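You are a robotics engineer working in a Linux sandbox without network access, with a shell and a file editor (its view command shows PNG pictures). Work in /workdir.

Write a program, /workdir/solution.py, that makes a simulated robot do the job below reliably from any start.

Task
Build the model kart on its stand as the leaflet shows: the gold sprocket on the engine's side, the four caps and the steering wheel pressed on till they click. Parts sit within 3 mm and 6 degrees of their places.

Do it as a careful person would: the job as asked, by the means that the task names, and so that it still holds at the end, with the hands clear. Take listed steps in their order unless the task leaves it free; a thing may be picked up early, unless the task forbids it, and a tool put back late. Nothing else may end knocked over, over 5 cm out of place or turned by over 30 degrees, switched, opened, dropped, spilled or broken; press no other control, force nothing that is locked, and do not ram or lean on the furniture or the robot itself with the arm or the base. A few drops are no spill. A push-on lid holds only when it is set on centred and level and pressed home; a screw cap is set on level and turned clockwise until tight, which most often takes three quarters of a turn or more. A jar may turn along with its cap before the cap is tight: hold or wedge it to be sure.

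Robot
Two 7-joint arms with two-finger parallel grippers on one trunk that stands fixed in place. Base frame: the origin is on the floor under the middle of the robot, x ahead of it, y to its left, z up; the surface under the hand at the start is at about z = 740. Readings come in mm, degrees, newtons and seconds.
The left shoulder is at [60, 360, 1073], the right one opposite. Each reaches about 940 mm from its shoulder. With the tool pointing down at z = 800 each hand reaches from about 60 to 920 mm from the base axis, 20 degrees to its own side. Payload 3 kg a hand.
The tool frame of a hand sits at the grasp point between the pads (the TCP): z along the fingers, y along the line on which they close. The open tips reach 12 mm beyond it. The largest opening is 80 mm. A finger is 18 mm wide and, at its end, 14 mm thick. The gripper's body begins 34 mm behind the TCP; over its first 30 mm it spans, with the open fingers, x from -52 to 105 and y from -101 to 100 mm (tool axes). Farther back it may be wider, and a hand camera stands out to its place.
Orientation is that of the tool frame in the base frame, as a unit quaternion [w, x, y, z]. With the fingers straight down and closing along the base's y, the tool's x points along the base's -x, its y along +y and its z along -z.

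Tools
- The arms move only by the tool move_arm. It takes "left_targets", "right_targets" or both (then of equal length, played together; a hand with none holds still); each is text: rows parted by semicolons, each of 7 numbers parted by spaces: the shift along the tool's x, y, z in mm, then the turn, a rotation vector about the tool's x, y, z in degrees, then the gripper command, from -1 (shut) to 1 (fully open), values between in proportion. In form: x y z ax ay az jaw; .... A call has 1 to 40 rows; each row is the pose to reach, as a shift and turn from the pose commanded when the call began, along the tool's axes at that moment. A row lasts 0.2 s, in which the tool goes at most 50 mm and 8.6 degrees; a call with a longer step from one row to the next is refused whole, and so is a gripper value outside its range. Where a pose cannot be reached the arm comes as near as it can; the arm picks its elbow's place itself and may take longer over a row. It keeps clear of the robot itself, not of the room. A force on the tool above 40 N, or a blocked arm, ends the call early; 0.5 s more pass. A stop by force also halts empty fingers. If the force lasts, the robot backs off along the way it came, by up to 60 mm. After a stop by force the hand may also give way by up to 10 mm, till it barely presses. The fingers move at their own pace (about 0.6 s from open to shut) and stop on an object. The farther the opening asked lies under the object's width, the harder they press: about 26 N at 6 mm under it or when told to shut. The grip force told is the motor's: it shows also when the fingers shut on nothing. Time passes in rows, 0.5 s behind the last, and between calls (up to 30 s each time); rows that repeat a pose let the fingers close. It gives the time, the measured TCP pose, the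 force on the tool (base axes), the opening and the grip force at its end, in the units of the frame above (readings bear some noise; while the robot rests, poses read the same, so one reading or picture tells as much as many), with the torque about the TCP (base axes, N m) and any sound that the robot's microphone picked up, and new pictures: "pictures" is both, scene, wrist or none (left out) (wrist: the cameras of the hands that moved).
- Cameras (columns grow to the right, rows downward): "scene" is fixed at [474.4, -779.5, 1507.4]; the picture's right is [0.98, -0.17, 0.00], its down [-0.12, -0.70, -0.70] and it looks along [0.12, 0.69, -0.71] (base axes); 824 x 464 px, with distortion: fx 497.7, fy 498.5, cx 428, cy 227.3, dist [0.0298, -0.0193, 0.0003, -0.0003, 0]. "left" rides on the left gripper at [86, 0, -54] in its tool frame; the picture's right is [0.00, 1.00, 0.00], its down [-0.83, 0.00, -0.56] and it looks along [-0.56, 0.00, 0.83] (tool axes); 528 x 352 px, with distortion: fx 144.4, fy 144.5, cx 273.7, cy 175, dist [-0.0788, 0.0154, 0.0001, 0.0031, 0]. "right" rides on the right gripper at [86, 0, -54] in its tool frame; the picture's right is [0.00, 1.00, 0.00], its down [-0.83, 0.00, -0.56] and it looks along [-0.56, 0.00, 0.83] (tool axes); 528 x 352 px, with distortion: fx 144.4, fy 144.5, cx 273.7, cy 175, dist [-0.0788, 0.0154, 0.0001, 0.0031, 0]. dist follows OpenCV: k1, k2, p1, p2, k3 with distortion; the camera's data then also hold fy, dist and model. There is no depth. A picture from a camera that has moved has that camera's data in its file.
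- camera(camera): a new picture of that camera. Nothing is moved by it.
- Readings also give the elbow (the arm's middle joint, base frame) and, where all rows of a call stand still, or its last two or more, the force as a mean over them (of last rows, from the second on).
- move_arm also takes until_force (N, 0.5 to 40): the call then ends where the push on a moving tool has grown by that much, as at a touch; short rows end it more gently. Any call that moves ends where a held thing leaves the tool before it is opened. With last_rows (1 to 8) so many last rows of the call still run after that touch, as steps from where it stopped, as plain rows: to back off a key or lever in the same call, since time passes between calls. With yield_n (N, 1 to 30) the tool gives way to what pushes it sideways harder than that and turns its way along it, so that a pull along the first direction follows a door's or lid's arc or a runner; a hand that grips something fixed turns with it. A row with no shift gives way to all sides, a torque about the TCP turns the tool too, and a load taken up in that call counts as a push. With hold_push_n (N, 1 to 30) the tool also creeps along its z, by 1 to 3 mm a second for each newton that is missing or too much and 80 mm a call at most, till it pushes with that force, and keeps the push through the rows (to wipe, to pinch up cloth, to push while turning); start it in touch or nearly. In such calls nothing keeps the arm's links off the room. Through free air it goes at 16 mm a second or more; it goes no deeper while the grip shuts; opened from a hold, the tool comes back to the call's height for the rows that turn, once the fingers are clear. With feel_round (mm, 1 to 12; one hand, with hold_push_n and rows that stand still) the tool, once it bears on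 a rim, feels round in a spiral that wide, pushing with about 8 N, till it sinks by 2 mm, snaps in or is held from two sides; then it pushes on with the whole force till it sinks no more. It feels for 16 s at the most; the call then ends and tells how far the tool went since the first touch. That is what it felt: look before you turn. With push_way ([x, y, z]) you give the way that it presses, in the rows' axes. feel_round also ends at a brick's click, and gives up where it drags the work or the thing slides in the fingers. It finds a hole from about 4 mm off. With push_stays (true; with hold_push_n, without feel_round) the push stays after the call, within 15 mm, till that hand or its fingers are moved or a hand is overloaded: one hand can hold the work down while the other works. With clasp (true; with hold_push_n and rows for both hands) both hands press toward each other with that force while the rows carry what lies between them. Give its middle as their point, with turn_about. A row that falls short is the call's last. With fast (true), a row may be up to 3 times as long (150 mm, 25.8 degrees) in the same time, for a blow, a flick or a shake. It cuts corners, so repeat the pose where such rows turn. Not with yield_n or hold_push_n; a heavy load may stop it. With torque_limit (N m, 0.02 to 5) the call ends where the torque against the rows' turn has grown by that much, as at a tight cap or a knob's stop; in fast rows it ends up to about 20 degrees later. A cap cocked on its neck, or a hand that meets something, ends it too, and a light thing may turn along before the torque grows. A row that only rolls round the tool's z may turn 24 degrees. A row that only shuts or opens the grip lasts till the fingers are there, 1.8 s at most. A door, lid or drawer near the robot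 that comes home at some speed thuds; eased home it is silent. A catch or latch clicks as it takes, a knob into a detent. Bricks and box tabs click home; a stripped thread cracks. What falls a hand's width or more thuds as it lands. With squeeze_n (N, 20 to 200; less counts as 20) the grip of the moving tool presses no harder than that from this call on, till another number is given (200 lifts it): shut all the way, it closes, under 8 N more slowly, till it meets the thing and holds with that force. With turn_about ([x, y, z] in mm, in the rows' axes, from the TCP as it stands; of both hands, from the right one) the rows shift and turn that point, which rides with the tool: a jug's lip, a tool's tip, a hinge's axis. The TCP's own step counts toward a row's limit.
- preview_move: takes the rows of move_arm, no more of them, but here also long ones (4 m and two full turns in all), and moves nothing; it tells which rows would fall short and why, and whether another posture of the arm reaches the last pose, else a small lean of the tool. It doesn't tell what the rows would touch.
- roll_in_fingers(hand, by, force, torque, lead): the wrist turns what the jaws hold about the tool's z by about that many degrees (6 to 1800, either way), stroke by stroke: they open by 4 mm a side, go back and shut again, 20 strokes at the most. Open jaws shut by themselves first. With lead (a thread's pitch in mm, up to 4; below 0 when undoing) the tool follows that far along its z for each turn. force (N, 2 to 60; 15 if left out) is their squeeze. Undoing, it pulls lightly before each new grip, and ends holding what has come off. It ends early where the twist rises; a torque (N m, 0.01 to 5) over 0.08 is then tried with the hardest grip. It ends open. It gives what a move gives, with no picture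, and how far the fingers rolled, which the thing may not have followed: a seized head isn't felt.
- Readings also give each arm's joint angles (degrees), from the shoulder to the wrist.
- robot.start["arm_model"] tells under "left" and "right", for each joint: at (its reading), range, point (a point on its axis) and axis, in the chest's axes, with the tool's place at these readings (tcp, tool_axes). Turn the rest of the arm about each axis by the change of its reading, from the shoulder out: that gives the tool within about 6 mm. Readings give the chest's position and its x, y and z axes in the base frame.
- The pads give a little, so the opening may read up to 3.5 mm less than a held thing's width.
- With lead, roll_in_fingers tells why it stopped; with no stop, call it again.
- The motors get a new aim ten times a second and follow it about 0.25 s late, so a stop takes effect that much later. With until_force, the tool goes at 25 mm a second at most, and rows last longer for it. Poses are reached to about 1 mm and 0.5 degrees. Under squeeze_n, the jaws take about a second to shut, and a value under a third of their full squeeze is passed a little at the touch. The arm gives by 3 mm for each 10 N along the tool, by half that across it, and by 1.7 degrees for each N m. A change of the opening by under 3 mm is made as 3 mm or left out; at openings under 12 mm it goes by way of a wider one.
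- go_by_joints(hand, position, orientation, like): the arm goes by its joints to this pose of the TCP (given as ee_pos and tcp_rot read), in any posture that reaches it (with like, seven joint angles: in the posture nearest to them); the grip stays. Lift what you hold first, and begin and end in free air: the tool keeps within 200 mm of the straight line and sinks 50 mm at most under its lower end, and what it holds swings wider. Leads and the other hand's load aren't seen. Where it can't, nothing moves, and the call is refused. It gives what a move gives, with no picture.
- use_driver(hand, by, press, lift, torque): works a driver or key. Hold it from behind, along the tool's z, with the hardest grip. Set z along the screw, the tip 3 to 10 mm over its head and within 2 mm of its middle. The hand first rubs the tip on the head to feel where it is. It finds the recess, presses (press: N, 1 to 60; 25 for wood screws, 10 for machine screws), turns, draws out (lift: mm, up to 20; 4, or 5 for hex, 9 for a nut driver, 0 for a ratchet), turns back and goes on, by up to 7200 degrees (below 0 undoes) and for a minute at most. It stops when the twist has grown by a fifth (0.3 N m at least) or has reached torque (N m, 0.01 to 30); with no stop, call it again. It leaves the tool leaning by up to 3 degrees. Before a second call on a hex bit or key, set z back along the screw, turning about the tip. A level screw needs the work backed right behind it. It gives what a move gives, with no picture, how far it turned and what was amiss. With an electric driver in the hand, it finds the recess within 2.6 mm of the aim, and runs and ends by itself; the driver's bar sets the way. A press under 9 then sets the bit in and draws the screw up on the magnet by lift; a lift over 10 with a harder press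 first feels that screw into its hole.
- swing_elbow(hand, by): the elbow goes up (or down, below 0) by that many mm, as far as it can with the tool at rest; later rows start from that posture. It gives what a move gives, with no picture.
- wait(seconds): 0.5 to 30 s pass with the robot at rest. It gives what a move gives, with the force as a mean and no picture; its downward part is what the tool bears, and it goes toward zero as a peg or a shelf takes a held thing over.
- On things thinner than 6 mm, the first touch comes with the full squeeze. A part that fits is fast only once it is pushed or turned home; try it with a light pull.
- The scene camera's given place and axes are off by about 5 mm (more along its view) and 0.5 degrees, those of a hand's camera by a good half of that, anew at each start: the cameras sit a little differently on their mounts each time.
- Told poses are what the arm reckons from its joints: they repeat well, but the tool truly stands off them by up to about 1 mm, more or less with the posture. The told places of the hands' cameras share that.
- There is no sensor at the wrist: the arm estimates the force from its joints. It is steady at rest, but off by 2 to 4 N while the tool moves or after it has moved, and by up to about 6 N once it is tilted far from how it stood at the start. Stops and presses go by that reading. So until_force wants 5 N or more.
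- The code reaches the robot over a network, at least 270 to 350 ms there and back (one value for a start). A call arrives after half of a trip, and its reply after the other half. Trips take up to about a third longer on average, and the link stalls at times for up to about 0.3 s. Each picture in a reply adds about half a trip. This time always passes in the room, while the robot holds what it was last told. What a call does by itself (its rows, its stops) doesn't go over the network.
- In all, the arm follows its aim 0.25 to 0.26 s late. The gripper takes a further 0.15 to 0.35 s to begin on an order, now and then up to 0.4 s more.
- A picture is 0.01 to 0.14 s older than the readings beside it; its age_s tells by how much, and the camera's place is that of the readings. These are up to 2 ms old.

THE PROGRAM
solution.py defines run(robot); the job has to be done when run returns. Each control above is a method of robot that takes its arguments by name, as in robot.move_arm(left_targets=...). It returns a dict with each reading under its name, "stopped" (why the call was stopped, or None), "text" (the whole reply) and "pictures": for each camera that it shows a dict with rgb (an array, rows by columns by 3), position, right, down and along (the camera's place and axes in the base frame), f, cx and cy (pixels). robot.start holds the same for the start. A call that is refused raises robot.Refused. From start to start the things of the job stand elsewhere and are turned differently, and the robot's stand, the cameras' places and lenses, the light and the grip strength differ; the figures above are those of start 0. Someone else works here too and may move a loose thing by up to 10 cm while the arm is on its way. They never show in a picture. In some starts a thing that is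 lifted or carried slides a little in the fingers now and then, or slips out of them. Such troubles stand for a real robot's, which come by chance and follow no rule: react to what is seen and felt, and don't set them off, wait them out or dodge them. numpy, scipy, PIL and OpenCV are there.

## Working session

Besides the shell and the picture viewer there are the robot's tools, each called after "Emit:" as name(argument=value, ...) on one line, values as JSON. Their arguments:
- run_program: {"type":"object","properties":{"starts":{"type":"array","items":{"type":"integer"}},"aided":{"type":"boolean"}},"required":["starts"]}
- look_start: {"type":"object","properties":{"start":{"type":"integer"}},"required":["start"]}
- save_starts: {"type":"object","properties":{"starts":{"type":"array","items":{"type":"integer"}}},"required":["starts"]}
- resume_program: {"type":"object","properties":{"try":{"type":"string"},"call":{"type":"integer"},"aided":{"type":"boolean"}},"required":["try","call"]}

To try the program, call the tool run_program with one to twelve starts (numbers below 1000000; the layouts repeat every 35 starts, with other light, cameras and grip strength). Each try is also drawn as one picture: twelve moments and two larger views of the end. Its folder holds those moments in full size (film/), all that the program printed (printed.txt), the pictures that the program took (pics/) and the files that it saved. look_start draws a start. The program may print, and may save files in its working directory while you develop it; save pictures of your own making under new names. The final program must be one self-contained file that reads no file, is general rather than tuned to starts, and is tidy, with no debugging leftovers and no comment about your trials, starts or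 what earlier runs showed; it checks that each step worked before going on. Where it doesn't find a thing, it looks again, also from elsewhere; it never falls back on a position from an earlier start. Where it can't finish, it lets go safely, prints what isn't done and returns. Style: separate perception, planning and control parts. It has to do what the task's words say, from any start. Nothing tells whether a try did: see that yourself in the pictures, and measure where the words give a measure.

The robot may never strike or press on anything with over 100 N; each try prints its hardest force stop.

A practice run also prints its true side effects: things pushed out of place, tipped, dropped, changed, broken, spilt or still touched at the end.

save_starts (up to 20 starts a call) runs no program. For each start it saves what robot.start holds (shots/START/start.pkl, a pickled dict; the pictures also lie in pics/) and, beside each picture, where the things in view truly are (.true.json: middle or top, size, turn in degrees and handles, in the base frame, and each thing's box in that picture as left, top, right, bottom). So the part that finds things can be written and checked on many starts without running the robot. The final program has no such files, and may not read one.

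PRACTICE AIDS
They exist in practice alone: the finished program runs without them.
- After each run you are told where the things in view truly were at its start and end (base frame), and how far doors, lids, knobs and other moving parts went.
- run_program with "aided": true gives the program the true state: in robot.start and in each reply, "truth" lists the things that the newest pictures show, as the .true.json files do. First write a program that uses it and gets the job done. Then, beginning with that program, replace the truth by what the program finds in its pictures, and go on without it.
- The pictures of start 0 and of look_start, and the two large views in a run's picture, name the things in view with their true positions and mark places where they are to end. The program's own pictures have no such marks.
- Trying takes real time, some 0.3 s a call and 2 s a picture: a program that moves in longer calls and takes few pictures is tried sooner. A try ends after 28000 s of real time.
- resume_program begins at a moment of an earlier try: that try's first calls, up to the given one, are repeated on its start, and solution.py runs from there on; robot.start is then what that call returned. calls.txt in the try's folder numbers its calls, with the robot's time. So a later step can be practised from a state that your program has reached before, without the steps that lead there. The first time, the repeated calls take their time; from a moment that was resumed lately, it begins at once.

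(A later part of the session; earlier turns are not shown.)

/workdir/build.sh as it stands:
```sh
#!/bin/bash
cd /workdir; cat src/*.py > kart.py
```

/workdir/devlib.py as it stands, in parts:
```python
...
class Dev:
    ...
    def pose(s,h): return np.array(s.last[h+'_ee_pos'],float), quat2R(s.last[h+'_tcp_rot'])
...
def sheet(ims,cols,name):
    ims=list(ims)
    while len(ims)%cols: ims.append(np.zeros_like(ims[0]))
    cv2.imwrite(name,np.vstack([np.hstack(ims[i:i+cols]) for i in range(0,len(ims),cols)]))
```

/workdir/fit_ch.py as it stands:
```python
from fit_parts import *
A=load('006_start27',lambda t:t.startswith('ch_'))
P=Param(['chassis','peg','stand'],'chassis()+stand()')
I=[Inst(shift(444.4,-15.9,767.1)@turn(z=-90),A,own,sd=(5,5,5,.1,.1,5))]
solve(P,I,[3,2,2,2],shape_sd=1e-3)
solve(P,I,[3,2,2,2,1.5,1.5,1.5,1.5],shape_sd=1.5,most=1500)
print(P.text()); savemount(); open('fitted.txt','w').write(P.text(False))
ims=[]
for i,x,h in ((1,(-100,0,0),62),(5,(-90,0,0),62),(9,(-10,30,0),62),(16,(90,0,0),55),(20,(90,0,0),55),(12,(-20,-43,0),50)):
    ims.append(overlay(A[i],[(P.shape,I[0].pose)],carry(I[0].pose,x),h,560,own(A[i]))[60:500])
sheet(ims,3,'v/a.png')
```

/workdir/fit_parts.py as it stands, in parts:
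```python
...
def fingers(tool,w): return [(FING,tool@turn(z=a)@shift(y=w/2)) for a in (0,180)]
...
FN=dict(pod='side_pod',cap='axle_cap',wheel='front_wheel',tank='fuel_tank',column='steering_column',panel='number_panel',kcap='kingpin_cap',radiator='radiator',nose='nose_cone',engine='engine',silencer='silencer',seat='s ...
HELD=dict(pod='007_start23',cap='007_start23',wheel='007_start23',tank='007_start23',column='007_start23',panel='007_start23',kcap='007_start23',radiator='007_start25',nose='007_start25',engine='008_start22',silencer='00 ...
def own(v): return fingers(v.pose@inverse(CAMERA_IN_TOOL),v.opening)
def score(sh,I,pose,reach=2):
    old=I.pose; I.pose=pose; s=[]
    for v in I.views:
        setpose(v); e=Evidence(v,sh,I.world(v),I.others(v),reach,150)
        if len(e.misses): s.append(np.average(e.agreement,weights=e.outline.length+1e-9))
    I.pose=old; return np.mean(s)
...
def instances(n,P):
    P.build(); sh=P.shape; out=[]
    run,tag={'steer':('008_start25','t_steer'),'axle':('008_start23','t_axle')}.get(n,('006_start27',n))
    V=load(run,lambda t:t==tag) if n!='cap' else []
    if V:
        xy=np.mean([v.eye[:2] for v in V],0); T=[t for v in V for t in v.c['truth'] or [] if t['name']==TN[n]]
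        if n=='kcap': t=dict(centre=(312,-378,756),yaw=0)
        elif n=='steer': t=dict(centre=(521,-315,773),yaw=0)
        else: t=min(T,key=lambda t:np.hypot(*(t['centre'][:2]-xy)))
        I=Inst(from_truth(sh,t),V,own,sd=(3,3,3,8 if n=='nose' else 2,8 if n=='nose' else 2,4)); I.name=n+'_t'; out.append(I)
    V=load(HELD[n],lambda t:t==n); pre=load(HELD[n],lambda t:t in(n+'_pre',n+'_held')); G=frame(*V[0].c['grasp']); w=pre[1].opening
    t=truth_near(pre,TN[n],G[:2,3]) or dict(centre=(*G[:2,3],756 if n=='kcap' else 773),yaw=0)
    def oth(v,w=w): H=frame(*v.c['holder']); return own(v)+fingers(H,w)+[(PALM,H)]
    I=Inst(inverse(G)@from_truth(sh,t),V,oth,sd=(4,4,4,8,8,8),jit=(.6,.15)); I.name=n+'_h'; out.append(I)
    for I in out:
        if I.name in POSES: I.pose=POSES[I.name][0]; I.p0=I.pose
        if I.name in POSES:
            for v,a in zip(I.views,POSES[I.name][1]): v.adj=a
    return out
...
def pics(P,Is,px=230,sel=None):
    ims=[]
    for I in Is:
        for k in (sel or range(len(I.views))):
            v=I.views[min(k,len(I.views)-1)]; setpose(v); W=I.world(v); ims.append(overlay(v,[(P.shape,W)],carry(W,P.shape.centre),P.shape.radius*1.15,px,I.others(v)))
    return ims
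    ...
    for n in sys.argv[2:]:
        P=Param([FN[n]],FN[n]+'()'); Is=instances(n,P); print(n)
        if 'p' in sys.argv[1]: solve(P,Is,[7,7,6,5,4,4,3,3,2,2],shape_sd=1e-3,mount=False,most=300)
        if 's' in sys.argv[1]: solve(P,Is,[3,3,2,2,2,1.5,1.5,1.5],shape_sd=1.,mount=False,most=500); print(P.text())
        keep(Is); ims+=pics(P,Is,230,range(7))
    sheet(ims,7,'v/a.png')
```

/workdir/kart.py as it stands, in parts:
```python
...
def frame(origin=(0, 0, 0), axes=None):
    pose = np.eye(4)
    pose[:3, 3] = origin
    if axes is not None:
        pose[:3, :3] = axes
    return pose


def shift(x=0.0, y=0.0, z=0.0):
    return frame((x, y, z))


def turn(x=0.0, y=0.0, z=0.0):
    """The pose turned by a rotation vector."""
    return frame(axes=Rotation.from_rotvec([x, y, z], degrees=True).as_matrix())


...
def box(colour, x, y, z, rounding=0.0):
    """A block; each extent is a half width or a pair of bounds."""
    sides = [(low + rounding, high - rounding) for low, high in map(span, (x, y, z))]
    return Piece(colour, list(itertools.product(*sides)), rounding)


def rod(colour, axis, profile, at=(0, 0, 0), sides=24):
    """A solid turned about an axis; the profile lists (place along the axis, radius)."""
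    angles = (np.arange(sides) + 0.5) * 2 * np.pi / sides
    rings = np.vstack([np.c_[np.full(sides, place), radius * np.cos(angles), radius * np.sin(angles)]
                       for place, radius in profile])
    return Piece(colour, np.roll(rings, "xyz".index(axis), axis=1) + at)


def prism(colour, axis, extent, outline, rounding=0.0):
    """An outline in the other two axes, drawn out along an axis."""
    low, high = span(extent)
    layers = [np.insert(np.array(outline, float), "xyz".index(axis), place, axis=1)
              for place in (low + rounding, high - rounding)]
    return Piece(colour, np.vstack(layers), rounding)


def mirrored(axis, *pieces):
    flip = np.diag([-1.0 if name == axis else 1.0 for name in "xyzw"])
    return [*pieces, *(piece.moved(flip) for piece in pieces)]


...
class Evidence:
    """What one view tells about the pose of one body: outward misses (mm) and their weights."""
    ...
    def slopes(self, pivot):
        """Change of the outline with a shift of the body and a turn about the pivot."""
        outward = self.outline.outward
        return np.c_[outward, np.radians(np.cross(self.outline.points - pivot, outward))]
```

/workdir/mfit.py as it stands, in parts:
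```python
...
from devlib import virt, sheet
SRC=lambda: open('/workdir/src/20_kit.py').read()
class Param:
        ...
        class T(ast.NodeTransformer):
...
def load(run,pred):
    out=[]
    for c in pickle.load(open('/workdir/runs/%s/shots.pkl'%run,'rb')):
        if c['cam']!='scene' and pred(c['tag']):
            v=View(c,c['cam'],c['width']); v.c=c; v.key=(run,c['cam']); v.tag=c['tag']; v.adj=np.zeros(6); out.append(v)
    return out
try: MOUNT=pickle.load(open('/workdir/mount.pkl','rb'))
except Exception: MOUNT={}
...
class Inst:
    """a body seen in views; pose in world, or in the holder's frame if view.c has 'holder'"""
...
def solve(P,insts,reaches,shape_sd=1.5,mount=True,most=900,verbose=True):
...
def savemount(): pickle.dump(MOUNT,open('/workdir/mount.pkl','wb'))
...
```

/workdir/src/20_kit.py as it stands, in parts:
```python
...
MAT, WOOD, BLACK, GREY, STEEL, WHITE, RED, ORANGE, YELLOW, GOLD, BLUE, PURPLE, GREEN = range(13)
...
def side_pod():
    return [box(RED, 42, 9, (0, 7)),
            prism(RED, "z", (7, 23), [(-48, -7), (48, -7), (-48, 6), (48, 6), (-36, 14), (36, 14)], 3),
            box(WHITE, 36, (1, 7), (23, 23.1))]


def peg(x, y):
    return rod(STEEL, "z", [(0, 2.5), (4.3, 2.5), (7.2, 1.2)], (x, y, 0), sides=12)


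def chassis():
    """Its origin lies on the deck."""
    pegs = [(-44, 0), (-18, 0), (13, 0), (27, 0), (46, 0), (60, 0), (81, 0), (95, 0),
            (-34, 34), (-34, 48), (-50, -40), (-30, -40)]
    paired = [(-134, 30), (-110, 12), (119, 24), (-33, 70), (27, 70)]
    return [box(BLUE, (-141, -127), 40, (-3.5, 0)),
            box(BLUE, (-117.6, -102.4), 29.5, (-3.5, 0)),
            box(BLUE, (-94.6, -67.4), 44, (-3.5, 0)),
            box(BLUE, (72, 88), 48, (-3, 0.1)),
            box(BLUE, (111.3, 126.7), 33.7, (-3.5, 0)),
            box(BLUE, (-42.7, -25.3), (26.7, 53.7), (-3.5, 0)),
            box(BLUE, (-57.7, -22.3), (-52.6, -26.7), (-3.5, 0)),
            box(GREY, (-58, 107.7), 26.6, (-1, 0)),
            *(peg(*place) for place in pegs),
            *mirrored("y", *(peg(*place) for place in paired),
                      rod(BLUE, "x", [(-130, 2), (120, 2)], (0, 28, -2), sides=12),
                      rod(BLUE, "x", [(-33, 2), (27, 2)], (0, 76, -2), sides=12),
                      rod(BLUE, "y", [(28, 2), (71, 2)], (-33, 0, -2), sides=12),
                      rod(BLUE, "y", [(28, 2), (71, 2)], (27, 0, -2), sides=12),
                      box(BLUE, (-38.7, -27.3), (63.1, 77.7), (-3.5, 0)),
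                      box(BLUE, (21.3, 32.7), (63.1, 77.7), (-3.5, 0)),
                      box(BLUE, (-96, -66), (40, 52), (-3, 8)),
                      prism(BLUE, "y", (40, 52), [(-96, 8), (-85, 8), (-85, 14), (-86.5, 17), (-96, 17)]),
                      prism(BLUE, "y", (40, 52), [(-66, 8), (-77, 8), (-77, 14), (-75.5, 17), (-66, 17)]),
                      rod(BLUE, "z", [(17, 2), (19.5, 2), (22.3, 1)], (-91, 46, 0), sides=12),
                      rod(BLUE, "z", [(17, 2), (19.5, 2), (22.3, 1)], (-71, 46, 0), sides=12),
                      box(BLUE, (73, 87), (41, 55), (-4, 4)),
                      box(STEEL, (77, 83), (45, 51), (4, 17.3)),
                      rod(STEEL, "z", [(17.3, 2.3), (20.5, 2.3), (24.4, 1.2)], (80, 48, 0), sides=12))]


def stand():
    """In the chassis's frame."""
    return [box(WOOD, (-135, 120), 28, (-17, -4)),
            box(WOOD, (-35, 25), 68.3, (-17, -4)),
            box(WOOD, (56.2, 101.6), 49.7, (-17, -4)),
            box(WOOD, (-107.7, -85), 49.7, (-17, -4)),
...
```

```bash
cd /workdir && python - <<'E'
s=open('src/20_kit.py').read()
a=s.index('def peg(')
s=s[:a]+'''def peg(x, y):
    return rod(STEEL, "z", [(0, 2.45), (4.5, 2.45), (7.3, 1.15)], (x, y, 0), sides=12)


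def chassis():
    """Its origin lies on the deck."""
    pegs = [(-44, 0), (-18, 0), (13, 0), (27, 0), (46, 0), (60, 0), (81, 0), (95, 0),
            (-34, 34), (-34, 48), (-50, -40), (-30, -40)]
    paired = [(-134, 30), (-110, 12), (119, 24), (-33, 70), (27, 70)]
    return [box(BLUE, (-140.8, -127), 39.8, (-3.6, 0)),
            box(BLUE, (-117.7, -102.4), 29.6, (-3.6, 0)),
            box(BLUE, (-94.8, -67.2), 44, (-3.6, 0)),
            box(BLUE, (72.1, 87.9), 48, (-3.6, 0.1)),
            box(BLUE, (111.2, 126.8), 33.8, (-3.6, 0)),
            box(BLUE, (-42.8, -25.2), (26.7, 53.8), (-3.6, 0)),
            box(BLUE, (-57.8, -22.2), (-52.7, -26.7), (-3.6, 0)),
            box(GREY, (-59.7, 107.8), 26.7, (-0.8, 0)),
            *(peg(*place) for place in pegs),
            *mirrored("y", *(peg(*place) for place in paired),
                      rod(BLUE, "x", [(-130, 1.9), (120, 1.9)], (0, 28.1, -1.8), sides=12),
                      rod(BLUE, "x", [(-33, 2), (27, 2)], (0, 76, -1.8), sides=12),
                      rod(BLUE, "y", [(28, 2), (71, 2)], (-33, 0, -1.8), sides=12),
                      rod(BLUE, "y", [(28, 2), (71, 2)], (27, 0, -1.8), sides=12),
                      box(BLUE, (-38.8, -27.2), (63.2, 77.8), (-3.6, 0)),
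                      box(BLUE, (21.2, 32.8), (63.2, 77.8), (-3.6, 0)),
                      box(BLUE, (-95.9, -66.1), (40, 52), (-3, 10)),
                      prism(BLUE, "y", (40, 52), [(-95.9, 10), (-85, 10), (-85, 14.5), (-86.5, 17.2), (-95.9, 17.2)]),
                      prism(BLUE, "y", (40, 52), [(-66.1, 10), (-77, 10), (-77, 14.5), (-75.5, 17.2), (-66.1, 17.2)]),
                      rod(BLUE, "z", [(17, 2), (19.5, 2), (22.3, 1.1)], (-91, 46, 0), sides=12),
                      rod(BLUE, "z", [(17, 2), (19.5, 2), (22.3, 1.1)], (-71, 46, 0), sides=12),
                      box(BLUE, (72.8, 87.2), (41, 55), (-4, 3.9)),
                      box(STEEL, (77, 83), (45, 51), (3.9, 17.4)),
                      rod(STEEL, "z", [(17.4, 2.4), (21.5, 2.4), (25, 1.1)], (80, 48, 0), sides=12))]


def stand():
    """In the chassis's frame."""
    return [box(WOOD, (-135, 120), 27.6, (-17, -4)),
            box(WOOD, (-35.2, 25.4), 68.5, (-17, -4)),
            box(WOOD, (56.2, 101.8), 49.8, (-17, -4)),
            box(WOOD, (-107.7, -85), 49.8, (-17, -4)),
            *mirrored("y", box(WOOD, (58.3, 71.1), (30.5, 38.7), (-4, 4.7)),
                      box(WOOD, (88.9, 100.6), (30.5, 38.7), (-4, 4.7)),
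                      box(WOOD, (-106.7, -95.3), (30.5, 38.7), (-4, 4.7)))]


def finger():
    """In the tool's axes, from the middle of its pad's face."""
    return [box(BLACK, 8, (0, 9.8), (-4.8, 11.6)),
            prism(WHITE, "x", 8, [(9.8, 11.5), (14.7, 11.3), (15, -5.3), (9.8, -5.3)]),
            prism(WHITE, "x", 9.6, [(9.8, -4.8), (15.2, -5.3), (26.2, -21.6), (17.6, -22.8)]),
            prism(WHITE, "x", 9.3, [(13, -22), (26.1, -22), (26.4, -40), (11, -40)])]


'''
open('src/20_kit.py','w').write(s)
E
./build.sh
cat > fit_mount.py <<'E'
from fit_parts import *
def mount_from_fingers(V,m=None):
    m=np.zeros(6) if m is None else m
    for reach in (8,8,6,5,4,3,2,2,1.5,1.5):
        H=np.diag(1/np.array([3,3,3,.3,.3,.3])**2); g=-H@m; ag=[]
        for v in V:
            v.pose=v.told@frame(m[:3])@turn(*m[3:])
            for sh,W in fingers(v.tool,v.opening):
                e=Evidence(v,sh,W,[],reach,100); J=-e.slopes(v.eye); R=v.pose[:3,:3]; J=np.c_[J[:,:3]@R,J[:,3:]@R]; w=e.weights/len(V)*2
                H+=J.T@(J*w[:,None]); g+=J.T@(w*e.misses); ag.append(e.agreement.mean())
        m=m+np.linalg.solve(H,g)*1.3
    return m,np.mean(ag)
if __name__=='__main__':
    for run in ('006_start27','007_start23','007_start25','008_start22','008_start23','008_start25'):
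        A=load(run,lambda t:not t.endswith('_held') and not t.endswith('_pre'))
        for h in ('left','right'):
            V=[v for v in A if v.hand==h and v.opening>30]
            if not V: continue
            V=V[::max(1,len(V)//10)]; m,a=mount_from_fingers(V); print(run,h,len(V),np.round(m,2),round(a,2),np.unique(np.round([v.opening for v in V])))
            if (run,h)!=('006_start27','left'): MOUNT[run,h]=m
    savemount()
E
python fit_mount.py
```

```text
006_start27 left 10 [ 1.15 -0.67 -1.18  0.07  0.18  0.2 ] 0.48 [80.]
006_start27 right 13 [-1.2   1.19 -1.13  0.05  0.22  0.5 ] 0.19 [80.]
007_start23 right 13 [ 1.31 -0.93 -3.06 -0.11  0.15  0.09] 0.62 [80.]
007_start25 left 7 [ 0.7   0.9  -4.64 -0.11  0.    0.06] 0.67 [35.]
007_start25 right 7 [ 1.85  1.29 -1.95  0.01  0.01 -0.1 ] 0.59 [80.]
008_start22 right 11 [ 0.71 -0.47  3.17 -0.06  0.16  0.18] 0.59 [80.]
008_start23 left 18 [ 0.78  1.27  3.5  -0.24 -0.01  0.13] 0.49 [80.]
008_start25 left 7 [ 0.6   0.88 -3.85 -0.24  0.06  0.01] 0.53 [80.]
008_start25 right 10 [ 1.75  1.27 -1.87  0.02  0.05 -0.12] 0.57 [66. 80.]
```

```bash
cd /workdir
cat > t.py <<'E'
from fit_mount import *
A=[v for v in load('006_start27',lambda t:True) if v.hand=='right'][::6]
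best=max((mount_from_fingers(A,np.array([x,y,0,0,0,0.])) for x in(-5,0,5) for y in (-5,0,5)),key=lambda r:r[1]); print(best); MOUNT['006_start27','right']=best[0]
B=load('008_start23',lambda t:t=='ch_low'); P=Param(['peg'],'chassis()+stand()')
I=[Inst(shift(544,83,767)@turn(z=-90),B,own,sd=(5,5,.5,.1,.1,1))]
solve(P,I,[6,5,4,4,3,2,2],shape_sd=1e-3,mount=False);solve(P,I,[3,2,2,2,1.5,1.5],shape_sd=1e-3)
savemount()
E
python t.py
sed -i 's/(-48, -7), (48, -7), (-48, 6), (48, 6), (-36, 14), (36, 14)/(-48, -7), (48, -7), (-48, 6), (48, 6), (-36, 14), (36, 14)/' src/20_kit.py
python - <<'E'
import re
s=open('/workdir/fit_parts.py').read()
s=s.replace("        if 'p' in sys.argv[1]: solve(P,Is,[7,7,6,5,4,4,3,3,2,2],shape_sd=1e-3,mount=False,most=300)","""        if 'p' in sys.argv[1]:
            for I in Is:
                base=I.pose; res=[]
                for a in ((0,180) if n!='steer' else range(0,360,30)):
                    for dz in (0,-3,3):
                        I.pose=I.p0=base@shift(*P.shape.centre)@turn(z=a)@shift(*-P.shape.centre)@shift(z=dz)
                        for v in I.views: v.adj=np.zeros(6)
                        solve(P,[I],[7,6,5,4,3,3,2,2],shape_sd=1e-3,mount=False,most=200,verbose=False); res.append((score(P.shape,I,I.pose)+(a==0)*.02,a,I.pose,[v.adj for v in I.views]))
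                sc,a,I.pose,adj=max(res,key=lambda r:r[0]); I.p0=I.pose; print(' ',I.name,a,round(sc,2))
                for v,x in zip(I.views,adj): v.adj=x""")
s=s.replace("jit=(.6,.15)","jit=(1,.2)")
open('/workdir/fit_parts.py','w').write(s)
E
time python fit_parts.py ps pod tank engine
```

```text
(array([-4.447043  , -1.54581508,  3.15489849, -0.28503098,  0.02478862,
        0.2401912 ]), np.float64(0.4797195162372368))
agree 0.62 jit [0.33 0.2  0.54 0.06 0.04 0.04]
  pose [544.1  84.6 767.9] [ -0.1   0.  -90.2]
agree 0.62 jit [0.13 0.18 0.52 0.07 0.04 0.02]
  pose [544.4  84.2 767. ] [ -0.1   0.  -90.1]
{('008_start23', 'left'): [0.14, 0.72, 4.45, -0.27, 0.17, 0.08]}
pod
  pod_t 0 0.61
  pod_h 0 0.64
agree 0.79 jit [0.35 0.59 0.55 0.04 0.04 0.03]
  pose [301.3  68.1 749.7] [ -0.1   0.2 -90.1]
  pose [-1.4 -3.7 17.7] [ -0.5 179.7   0.9]
    return [box(RED, 41.7, 8.9, (0, 7?)),
            prism(RED, "z", (8.1, 22.5), [(-47.9, -7), (47.8, -6.9), (-47.7, 4.7), (47.8, 4.7), (-35, 13.9), (36?, 13.9)], 2.7),
            box(WHITE, 35.9, (2.9, 9), (23, 22.7))]
tank
  tank_t 0 0.61
  tank_h 0 0.54
agree 0.72 jit [0.54 0.56 1.42 0.04 0.02 0.03]
  pose [ 511.9 -264.3  750.1] [  0.2   0.2 144.3]
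  pose [ 1.3  0.9 20.5] [  -0.2 -179.7    0.4]
    return [box(WHITE, 13.1, 11.1, (0, 7.7)),
            box(WHITE, 12.9, 12.1, (8?, 27.3), 3),
            rod(BLACK, "z", [(28.2, 4.5), (32.3, 4.2)], sides=16)]
engine
  engine_t 0 0.48
  engine_h 0 0.51
agree 0.54 jit [0.39 0.34 0.49 0.04 0.04 0.03]
  pose [502.9 310.4 753.7] [ 1.000e-01 -6.000e-01 -1.188e+02]
  pose [ 5.2 -1.  33.7] [  -0.2 -179.9    0. ]
    return [box(STEEL, 16.8, 11.7, (0, 6.9)),
            box(STEEL, 16.6, 11.9, (7?, 19.1), 2.1),
            box(BLACK, (-9.6, 13.1), 11.1, (18.2, 36.7)),
            box(RED, (-9.6, 13.2), 11, (35.8, 40.7), 1.4),
            rod(GREEN, "x", [(13.8, 6.6), (26, 6.6)], (0, 0, 27)),
            rod(WHITE, "z", [(41?, 1.7), (45?, 1.6?)], (1.6, 0, 0), sides=12)]
real	0m8.994s
user	0m12.620s
sys	0m0.167s
```

View /workdir/v/a.png

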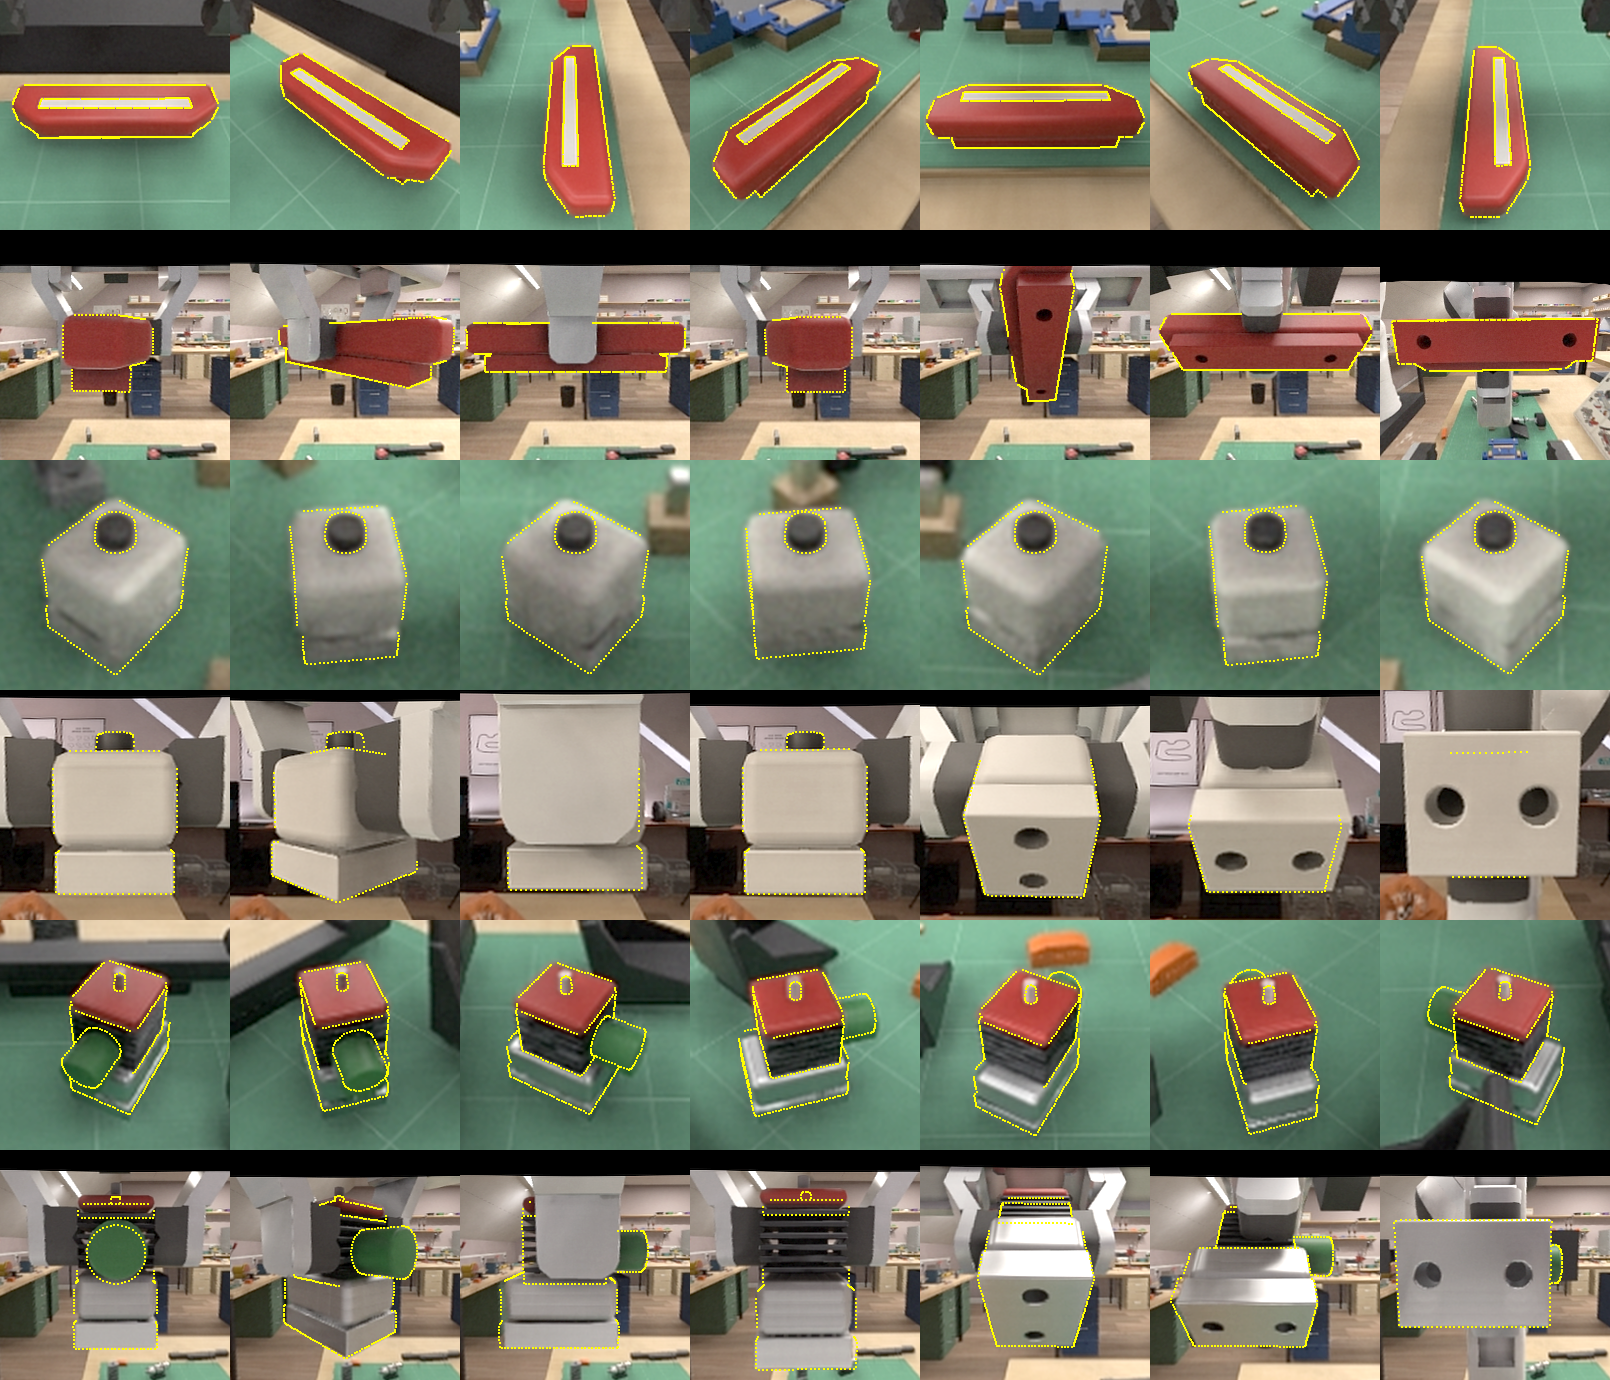

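```bash
cd /workdir && cat > setfn.py <<'E'
"""usage: python setfn.py file < new function source(s): replaces top-level defs/classes of the same name"""
import sys,ast
def setfn(path,new):
    s=open(path).read(); NL=new.split('\n')
    for f in ast.parse(new).body:
        st=min([f.lineno]+[d.lineno for d in f.decorator_list]); t=NL[st-1:f.end_lineno]; L=s.split('\n')
        old=[g for g in ast.parse(s).body if getattr(g,'name',0)==f.name]
        if old: o=old[0]; L[min([o.lineno]+[d.lineno for d in o.decorator_list])-1:o.end_lineno]=t; s='\n'.join(L)
        else: s=s.rstrip('\n')+'\n\n\n'+'\n'.join(t)+'\n\n\n'; print('added',f.name)
    open(path,'w').write(s)
if __name__=='__main__': setfn(sys.argv[1],sys.stdin.read())
E
python setfn.py src/20_kit.py <<'E'
def side_pod():
    return [box(RED, 41.8, 8.9, (0, 7.7)),
            prism(RED, "z", (7.7, 22.5), [(-47.8, -7), (47.8, -7), (-47.8, 4.7), (47.8, 4.7), (-35, 13.9), (35, 13.9)], 2.8),
            box(WHITE, 35.9, (2.9, 9), (22.5, 22.9))]


def fuel_tank():
    return [box(WHITE, 13, 11, (0, 7.7)),
            box(WHITE, 13, 12, (7.7, 27.5), 3),
            rod(BLACK, "z", [(27.5, 4.4), (32.2, 4.4)], sides=16)]


def engine():
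    return [box(STEEL, 17, 12, (0, 7.5)),
            box(STEEL, 17, 12, (7.5, 22), 2),
            box(BLACK, (-9.6, 13.1), 11.3, (22, 40)),
            box(RED, (-9.6, 13.2), 11, (40, 44.5), 1.5),
            rod(GREEN, "x", [(13, 6.6), (26.5, 6.6)], (0, 0, 30.5)),
            rod(WHITE, "z", [(44.5, 1.7), (49, 1.7)], (2, 0, 0), sides=12)]
E
./build.sh
python - <<'E'
s=open('/workdir/fit_parts.py').read()
s=s.replace("P=Param([FN[n]],FN[n]+'()')","P=Param([FN[n]],FN[n]+'()'+HOLES.get(n,''))")
s=s.replace("def own(v)","""HOLES={n:'+[rod(13,"z",[(-0.05,2.9),(0,2.9)],(s*%g,s*%g,0),sides=16) for s in (1,-1)]'%xy for n,xy in dict(seat=(13,0),column=(7,0),tank=(7,0),panel=(7,0),radiator=(0,7),engine=(10,0),silencer=(0,12),bumper=(0,30),nose=(0,24),pod=(30,0),cap=(10,0)).items()}
def own(v)""")
s=s.replace("        if 's' in sys.argv[1]: solve(","""        if 's' in sys.argv[1] and n not in('nose','steer','axle','wheel') and Is[0].name.endswith('_t'):
            I=Is[0]; I.p0=I.p0.copy(); I.p0[2,3]=740 if n=='radiator' else 750; I.sd[2]=.15
        if 's' in sys.argv[1]: solve(""")
s=s.replace("ims+=pics(P,Is,230,range(7))","ims+=sum([pics(P,[I],230,(0,2,3,5) if I.name[-1]=='t' else (0,2,3,6) if len(Is)==2 else (0,1,2,3,4,5,6,6)) for I in Is],[])").replace("sheet(ims,7","sheet(ims,8")
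open('/workdir/fit_parts.py','w').write(s)
E
time python fit_parts.py ps engine cap kcap radiator column panel
```

```text
engine
  engine_t 0 0.5
  engine_h 0 0.51
agree 0.54 jit [0.19 0.3  0.44 0.05 0.03 0.05]
  pose [502.4 310.3 750.1] [  -0.2    0.  -118.5]
  pose [ 5.3 -0.2 33.7] [  -0.2 -179.8    0.4]
    return [box(STEEL, 17, 11.9, (0, 7.5)),
            box(STEEL, 17, 11.9, (7.5?, 23.2), 3),
            box(BLACK, (-10.1, 13.1), 11.1, (22.1, 39.9)),
            box(RED, (-10.1, 12.9), 10.9, (40, 43.7), 0.4),
            rod(GREEN, "x", [(13?, 7.8), (26.7, 7.1)], (0, 0, 29.5)),
            rod(WHITE, "z", [(44.5?, 1.7), (49.2, 1.6)], (1.4, 0, 0), sides=12)]
cap
  cap_h 0 0.33
agree 0.32 jit [0.33 0.36 0.28 0.02 0.02 0.03]
  pose [ 0.1 -0.4 13.8] [-178.4   -0.2    0.3]
    return [box(ORANGE, 14.9, 5.8, (0, 7?)),
            prism(ORANGE, "y", 5.5, [(-14?, 8?), (14?, 8?), (-14?, 9?), (14.5, 9.1), (-7?, 11.3), (7?, 11.8)], 1)]
kcap
  kcap_t 0 0.05
  kcap_h 0 0.47
agree 0.37 jit [0.34 0.45 0.74 0.02 0.01 0.01]
  pose [ 309.2 -375.6  750. ] [ 0.1 -0.1 -0.1]
  pose [-0.8  1.   9.1] [  67.2 -165.9   -0.2]
    return [rod(YELLOW, "z", [(0, 8.7), (10.3?, 7.5?), (11.2, 8.4)])]
radiator
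  radiator_t 0 0.67
  radiator_h 180 0.62
agree 0.71 jit [0.39 0.35 0.53 0.05 0.04 0.04]
  pose [468.3 412.3 740. ] [  0.2  -0.4 107.1]
  pose [ 1.  -0.3 42.1] [-127.2 -127.    -0.2]
    return [box(GREY, 7.7, 13, (0, 7.5)),
            box(GREY, 5, 13, (7?, 49.2), 1.2),
            rod(BLUE, "z", [(47?, 3.2?), (50.6, 3.5)], sides=16)]
column
  column_t 0 0.35
  column_h 0 0.45
agree 0.45 jit [0.42 0.34 0.74 0.06 0.04 0.06]
  pose [ 457.5 -283.8  750.1] [   1.1    0.6 -153.8]
  pose [ 0.2  1.1 36.9] [  -0.2 -180.     1. ]
    return [box(GREY, 14.5, 9.6, (0, 7.7)),
            box(GREY, (-9.5, 1.3), 5.5, (7?, 43?), 1?),
            box(GREY, (-9.9, 1.9), 5.9, (42?, 44.9)),
            box(STEEL, (-6.2, -2.2), 2.2, (45?, 52.7)),
            prism(PURPLE, "y", 5.1, [(8.2, 8?), (13.2, 9), (2.7, 41?), (-1?, 41?)], 1.1)]
panel
  panel_t 0 0.63
  panel_h 0 0.5
agree 0.64 jit [0.68 0.55 1.21 0.03 0.06 0.05]
  pose [ 403.1 -301.   750. ] [-0.1 -0.6 -2.6]
  pose [ 1.6  1.1 30. ] [180.   -0.7  -1.5]
    return [box(RED, 14, 11.9, (0, 7.7)),
            prism(RED, "y", 14, [(-8.8, 9?), (15, 9?), (15, 11.4), (-14.5, 52.8), (-16.8, 51.5)], 1.3),
            prism(YELLOW, "y", 11.2, [(11.6, 19.2?), (11.4?, 18.9?), (-4.9, 43.1), (-5, 43.1?)])]
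real	0m20.433s
user	0m25.134s
sys	0m0.279s
```

View /workdir/v/a.png

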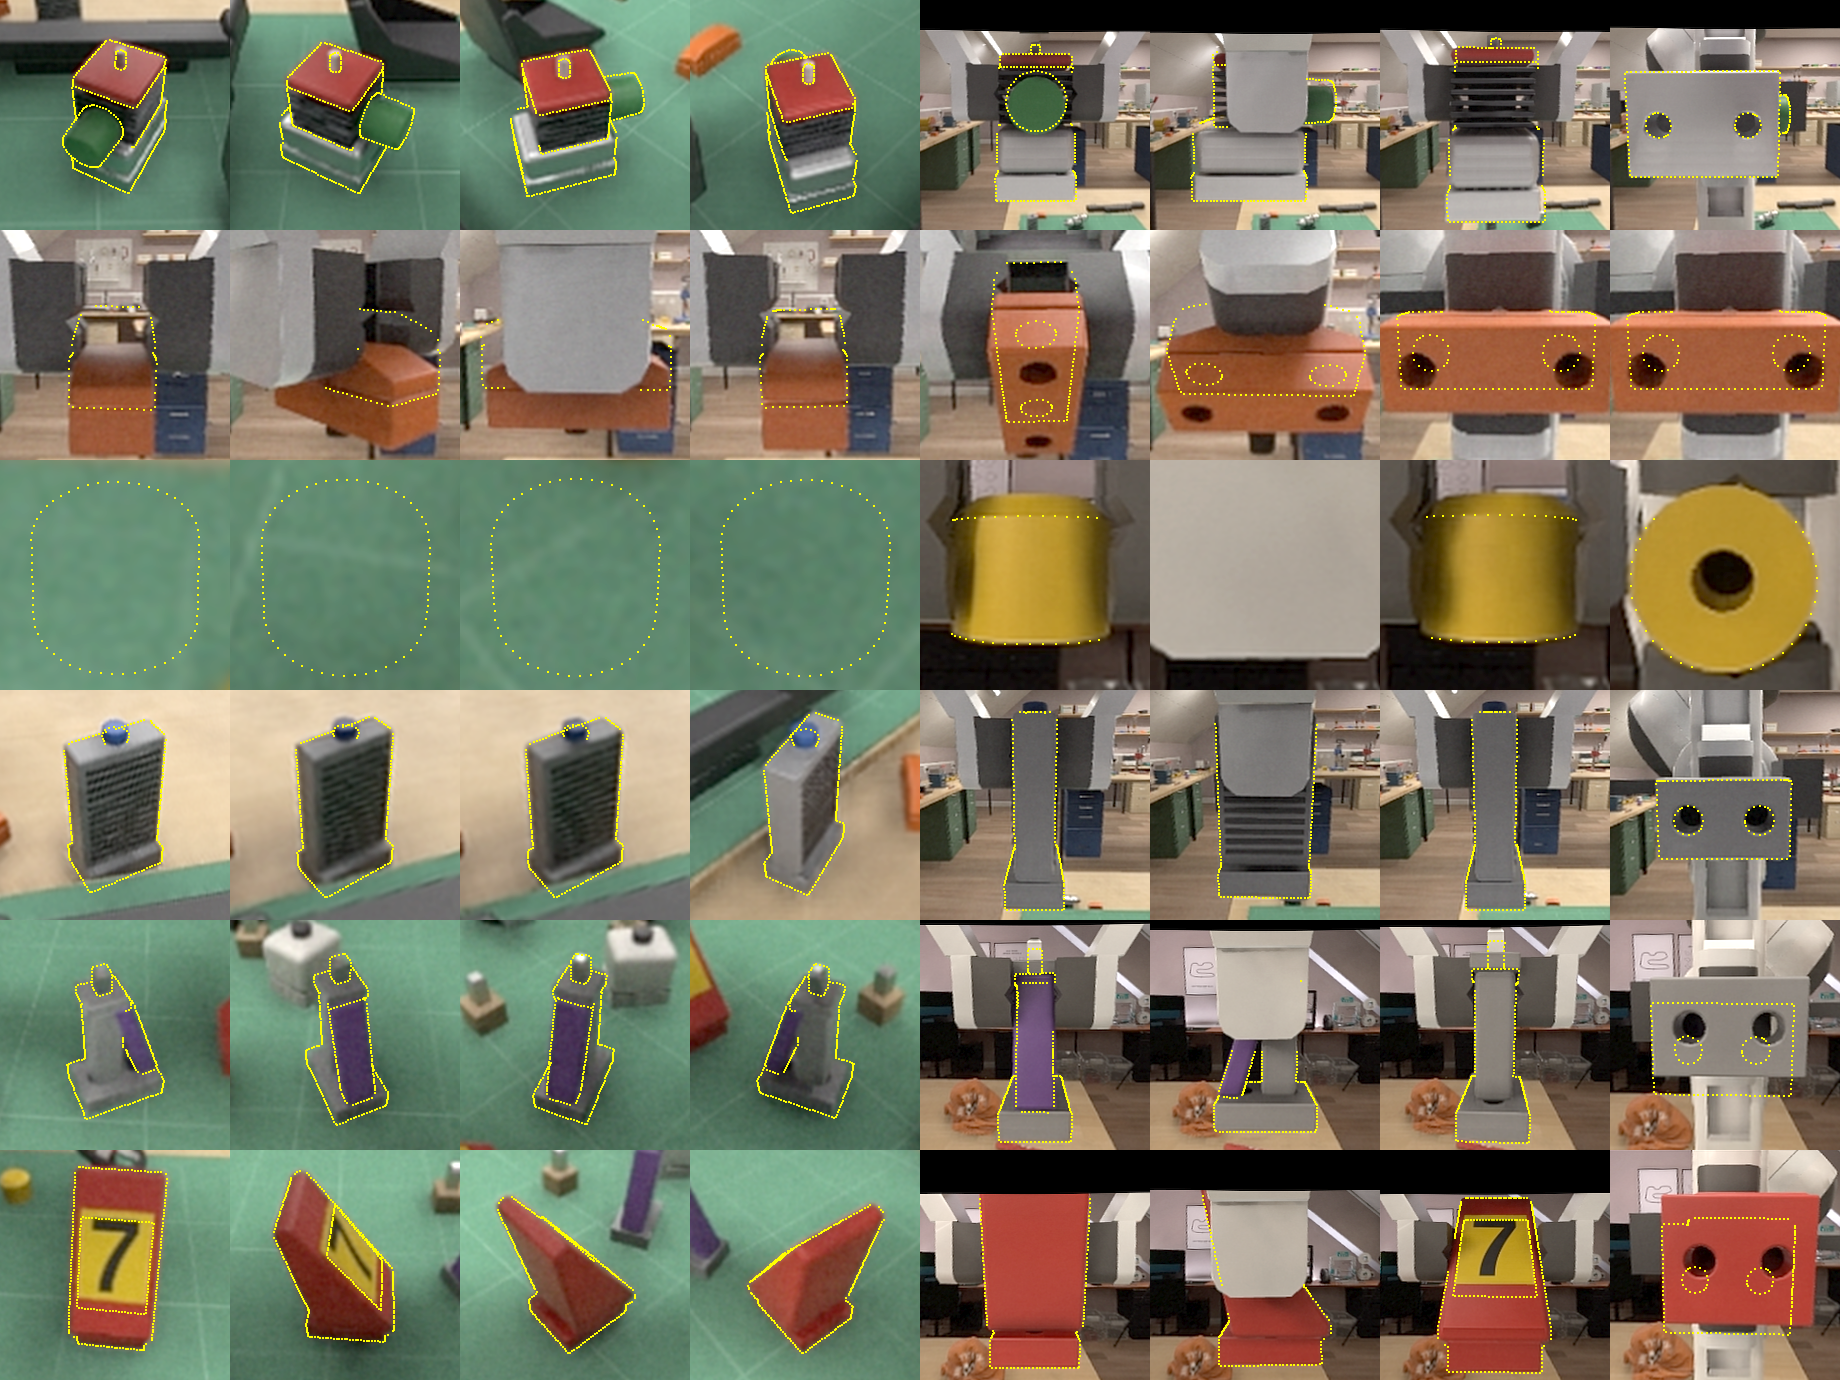

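```bash
cd /workdir && python setfn.py src/20_kit.py <<'E'
def engine():
    return [box(STEEL, 17, 12, (0, 7.6)),
            box(STEEL, 17, 12, (7.6, 23.2), 2.5),
            box(BLACK, (-10, 13), 11.1, (23, 40)),
            box(RED, (-10, 13), 11, (40, 44), 1),
            rod(GREEN, "x", [(13, 7.1), (26.8, 7.1)], (0, 0, 29.5)),
            rod(WHITE, "z", [(44, 1.6), (49.3, 1.6)], (1.5, 0, 0), sides=12)]


def radiator():
    return [box(GREY, 7.8, 13, (0, 7.6)),
            box(GREY, 5, 13, (7.6, 49.3), 1.2),
            rod(BLUE, "z", [(49.3, 3.3), (52.5, 3.3)], sides=16)]


def steering_column():
    return [box(GREY, 14, 9, (0, 7.6)),
            box(GREY, (-9.5, 1.3), 5.5, (7.6, 43), 1),
            box(GREY, (-10, 2), 6, (42, 45)),
            box(STEEL, (-6.3, -1.9), 2.2, (45, 52.7)),
            prism(PURPLE, "y", 5.1, [(8.2, 8.6), (13.2, 8.6), (2.7, 41), (-1, 41)], 1.1)]


def number_panel():
    return [box(RED, 14, 12, (0, 7.6)),
            prism(RED, "y", 14, [(-8.8, 9), (15, 9), (15, 11.4), (-14.5, 52.8), (-16.8, 51.5)], 1.3),
            prism(YELLOW, "y", 11.2, [(12, 18.2), (11.4, 17.8), (-5.5, 41.6), (-4.9, 42)])]
E
./build.sh
python - <<'E'
import pickle
m=pickle.load(open('/workdir/mount.pkl','rb')); m['007_start23','left']=m['008_start23','left']; pickle.dump(m,open('/workdir/mount.pkl','wb'))
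s=open('/workdir/fit_parts.py').read()
s=s.replace("if n!='cap' else []","if n not in('cap','kcap') else []").replace("for dz in (0,-3,3):","for dz in (0,-3,3,-6):")
open('/workdir/fit_parts.py','w').write(s)
E
rm poses.pkl; time python fit_parts.py ps cap kcap column panel nose wheel seat
```

```text
cap
  cap_h 180 0.7
agree 0.70 jit [0.32 0.18 0.83 0.02 0.02 0.05]
  pose [-0.1 -0.1 20.9] [ -0.6 179.6  -0.2]
    return [box(ORANGE, 15.1, 6.1, (0, 7?)),
            prism(ORANGE, "y", 6.2, [(-14?, 8?), (14?, 8?), (-14.1, 9.3), (14?, 9.5), (-7?, 12.3), (7?, 11.8)], 1.2)]
kcap
  kcap_h 0 0.8
agree 0.87 jit [0.28 0.1  0.38 0.01 0.01 0.01]
  pose [-0.8  0.3 12.3] [-67.2 166.8  -0.2]
    return [rod(YELLOW, "z", [(0, 7.7), (10.6, 7.7), (12.6, 5.5)])]
column
  column_t 0 0.32
  column_h 0 0.61
agree 0.56 jit [0.3  0.12 0.41 0.03 0.02 0.03]
  pose [ 456.9 -284.3  750.1] [  -0.2   -0.2 -154.1]
  pose [ 0.6  0.9 38.6] [ 1.000e-01  1.798e+02 -1.100e+00]
    return [box(GREY, 13.9, 8.9, (0, 7.6)),
            box(GREY, (-9.1, 1.1), 5, (7.6?, 43?), 1.4),
            box(GREY, (-9.9, 1.9), 5.9, (42?, 45.5)),
            box(STEEL, (-5.8, -2), 2, (45?, 52.4)),
            prism(PURPLE, "y", 5.4, [(7.6, 8.6?), (12.5, 8.5), (2, 40.9), (-1?, 41?)], 1.2)]
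panel
  panel_t 0 0.71
  panel_h 0 0.75
agree 0.72 jit [0.24 0.44 0.56 0.04 0.05 0.04]
  pose [ 403.1 -301.   750.1] [-0.1 -0.1 -2.6]
  pose [ 2.4  0.4 32.8] [179.9  -0.5  -0.7]
    return [box(RED, 13.9, 11.8, (0, 7.7)),
            prism(RED, "y", 13.9, [(-8.8, 9?), (14.2, 9.4), (14.6, 11.1), (-14.8, 52.2), (-17.1, 51.2)], 1.6),
            prism(YELLOW, "y", 11, [(12, 18.2?), (12.1, 17.8?), (-5.3, 41.6?), (-5.3, 43.1)])]
nose
  nose_t 0 0.46
  nose_h 0 0.59
agree 0.71 jit [0.22 0.21 0.28 0.06 0.05 0.06]
  pose [ 425.7 -473.7  745.5] [8.4 0.8 8.4]
  pose [-0.8 -5.9 21. ] [-127.2 -126.6   -0.9]
    return [box(RED, 8.9, 32?, (0, 7?)),
            prism(RED, "z", (7.8, 22.8), [(-7.1, 62.9), (-7.2, -62.5), (4.2, 62.4), (3.8, -62), (18.6, 33.1), (18.6, -32.6)], 3.3),
            *mirrored("y", box(WHITE, (-4?, 17.2), (3.9, 10.2), (23.1, 23.5)))]
wheel
  wheel_t 0 0.58
  wheel_h 0 0.36
agree 0.50 jit [0.61 0.48 0.73 0.03 0.04 0.03]
  pose [ 499.3 -194.3  761.2] [ 0.4 -0.5 -9.1]
  pose [15.3  0.3  9.6] [-126.6  124.7   -1.3]
    return [box(GREY, 7, 6.9, (0, 13.8)),
            box(BLACK, 3.4, 3.4, (-0.7, 13.7)),
            rod(STEEL, "y", [(7?, 2.6), (15?, 2.8)], (0, 0, 6.6), sides=12),
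            rod(BLACK, "y", [(14.5, 15?), (16.3, 17.8), (21?, 18), (28?, 18), (32.9, 17), (33.9, 15?)], (0, 0, 6.6), sides=32),
            rod(STEEL, "y", [(14.7?, 11), (34.2, 10.8)], (0, 0, 7))]
seat
  seat_t 0 0.55
  seat_h 0 0.47
agree 0.66 jit [0.41 0.16 0.63 0.06 0.05 0.05]
  pose [560.3 272.3 750. ] [ -0.1   0.3 -90. ]
  pose [-4.2 -0.1 27.4] [ -0.2 179.9  -0.4]
    return [box(BLACK, 21.7, 14.8, (0, 7?)),
            box(BLACK, (-25.3, 27.3), 21?, (7.5, 11.1), 1.8),
            prism(BLACK, "y", 20.4, [(-24, 8.2), (-22?, 9?), (-32.1, 56), (-35, 55)], 1),
            *mirrored("y", prism(BLACK, "y", (19.5?, 22.1), [(-23.8, 9.3), (25?, 9), (24.5, 13.3), (-12?, 26.2), (-27.3, 25?)], 1),
                      prism(BLACK, "y", (19.5?, 22.1), [(-23.7, 9.1), (-12?, 9.1), (-12.7, 25?), (-27.3, 44.7), (-31.8, 45?)], 1))]
real	0m31.767s
user	0m46.545s
sys	0m0.272s
```

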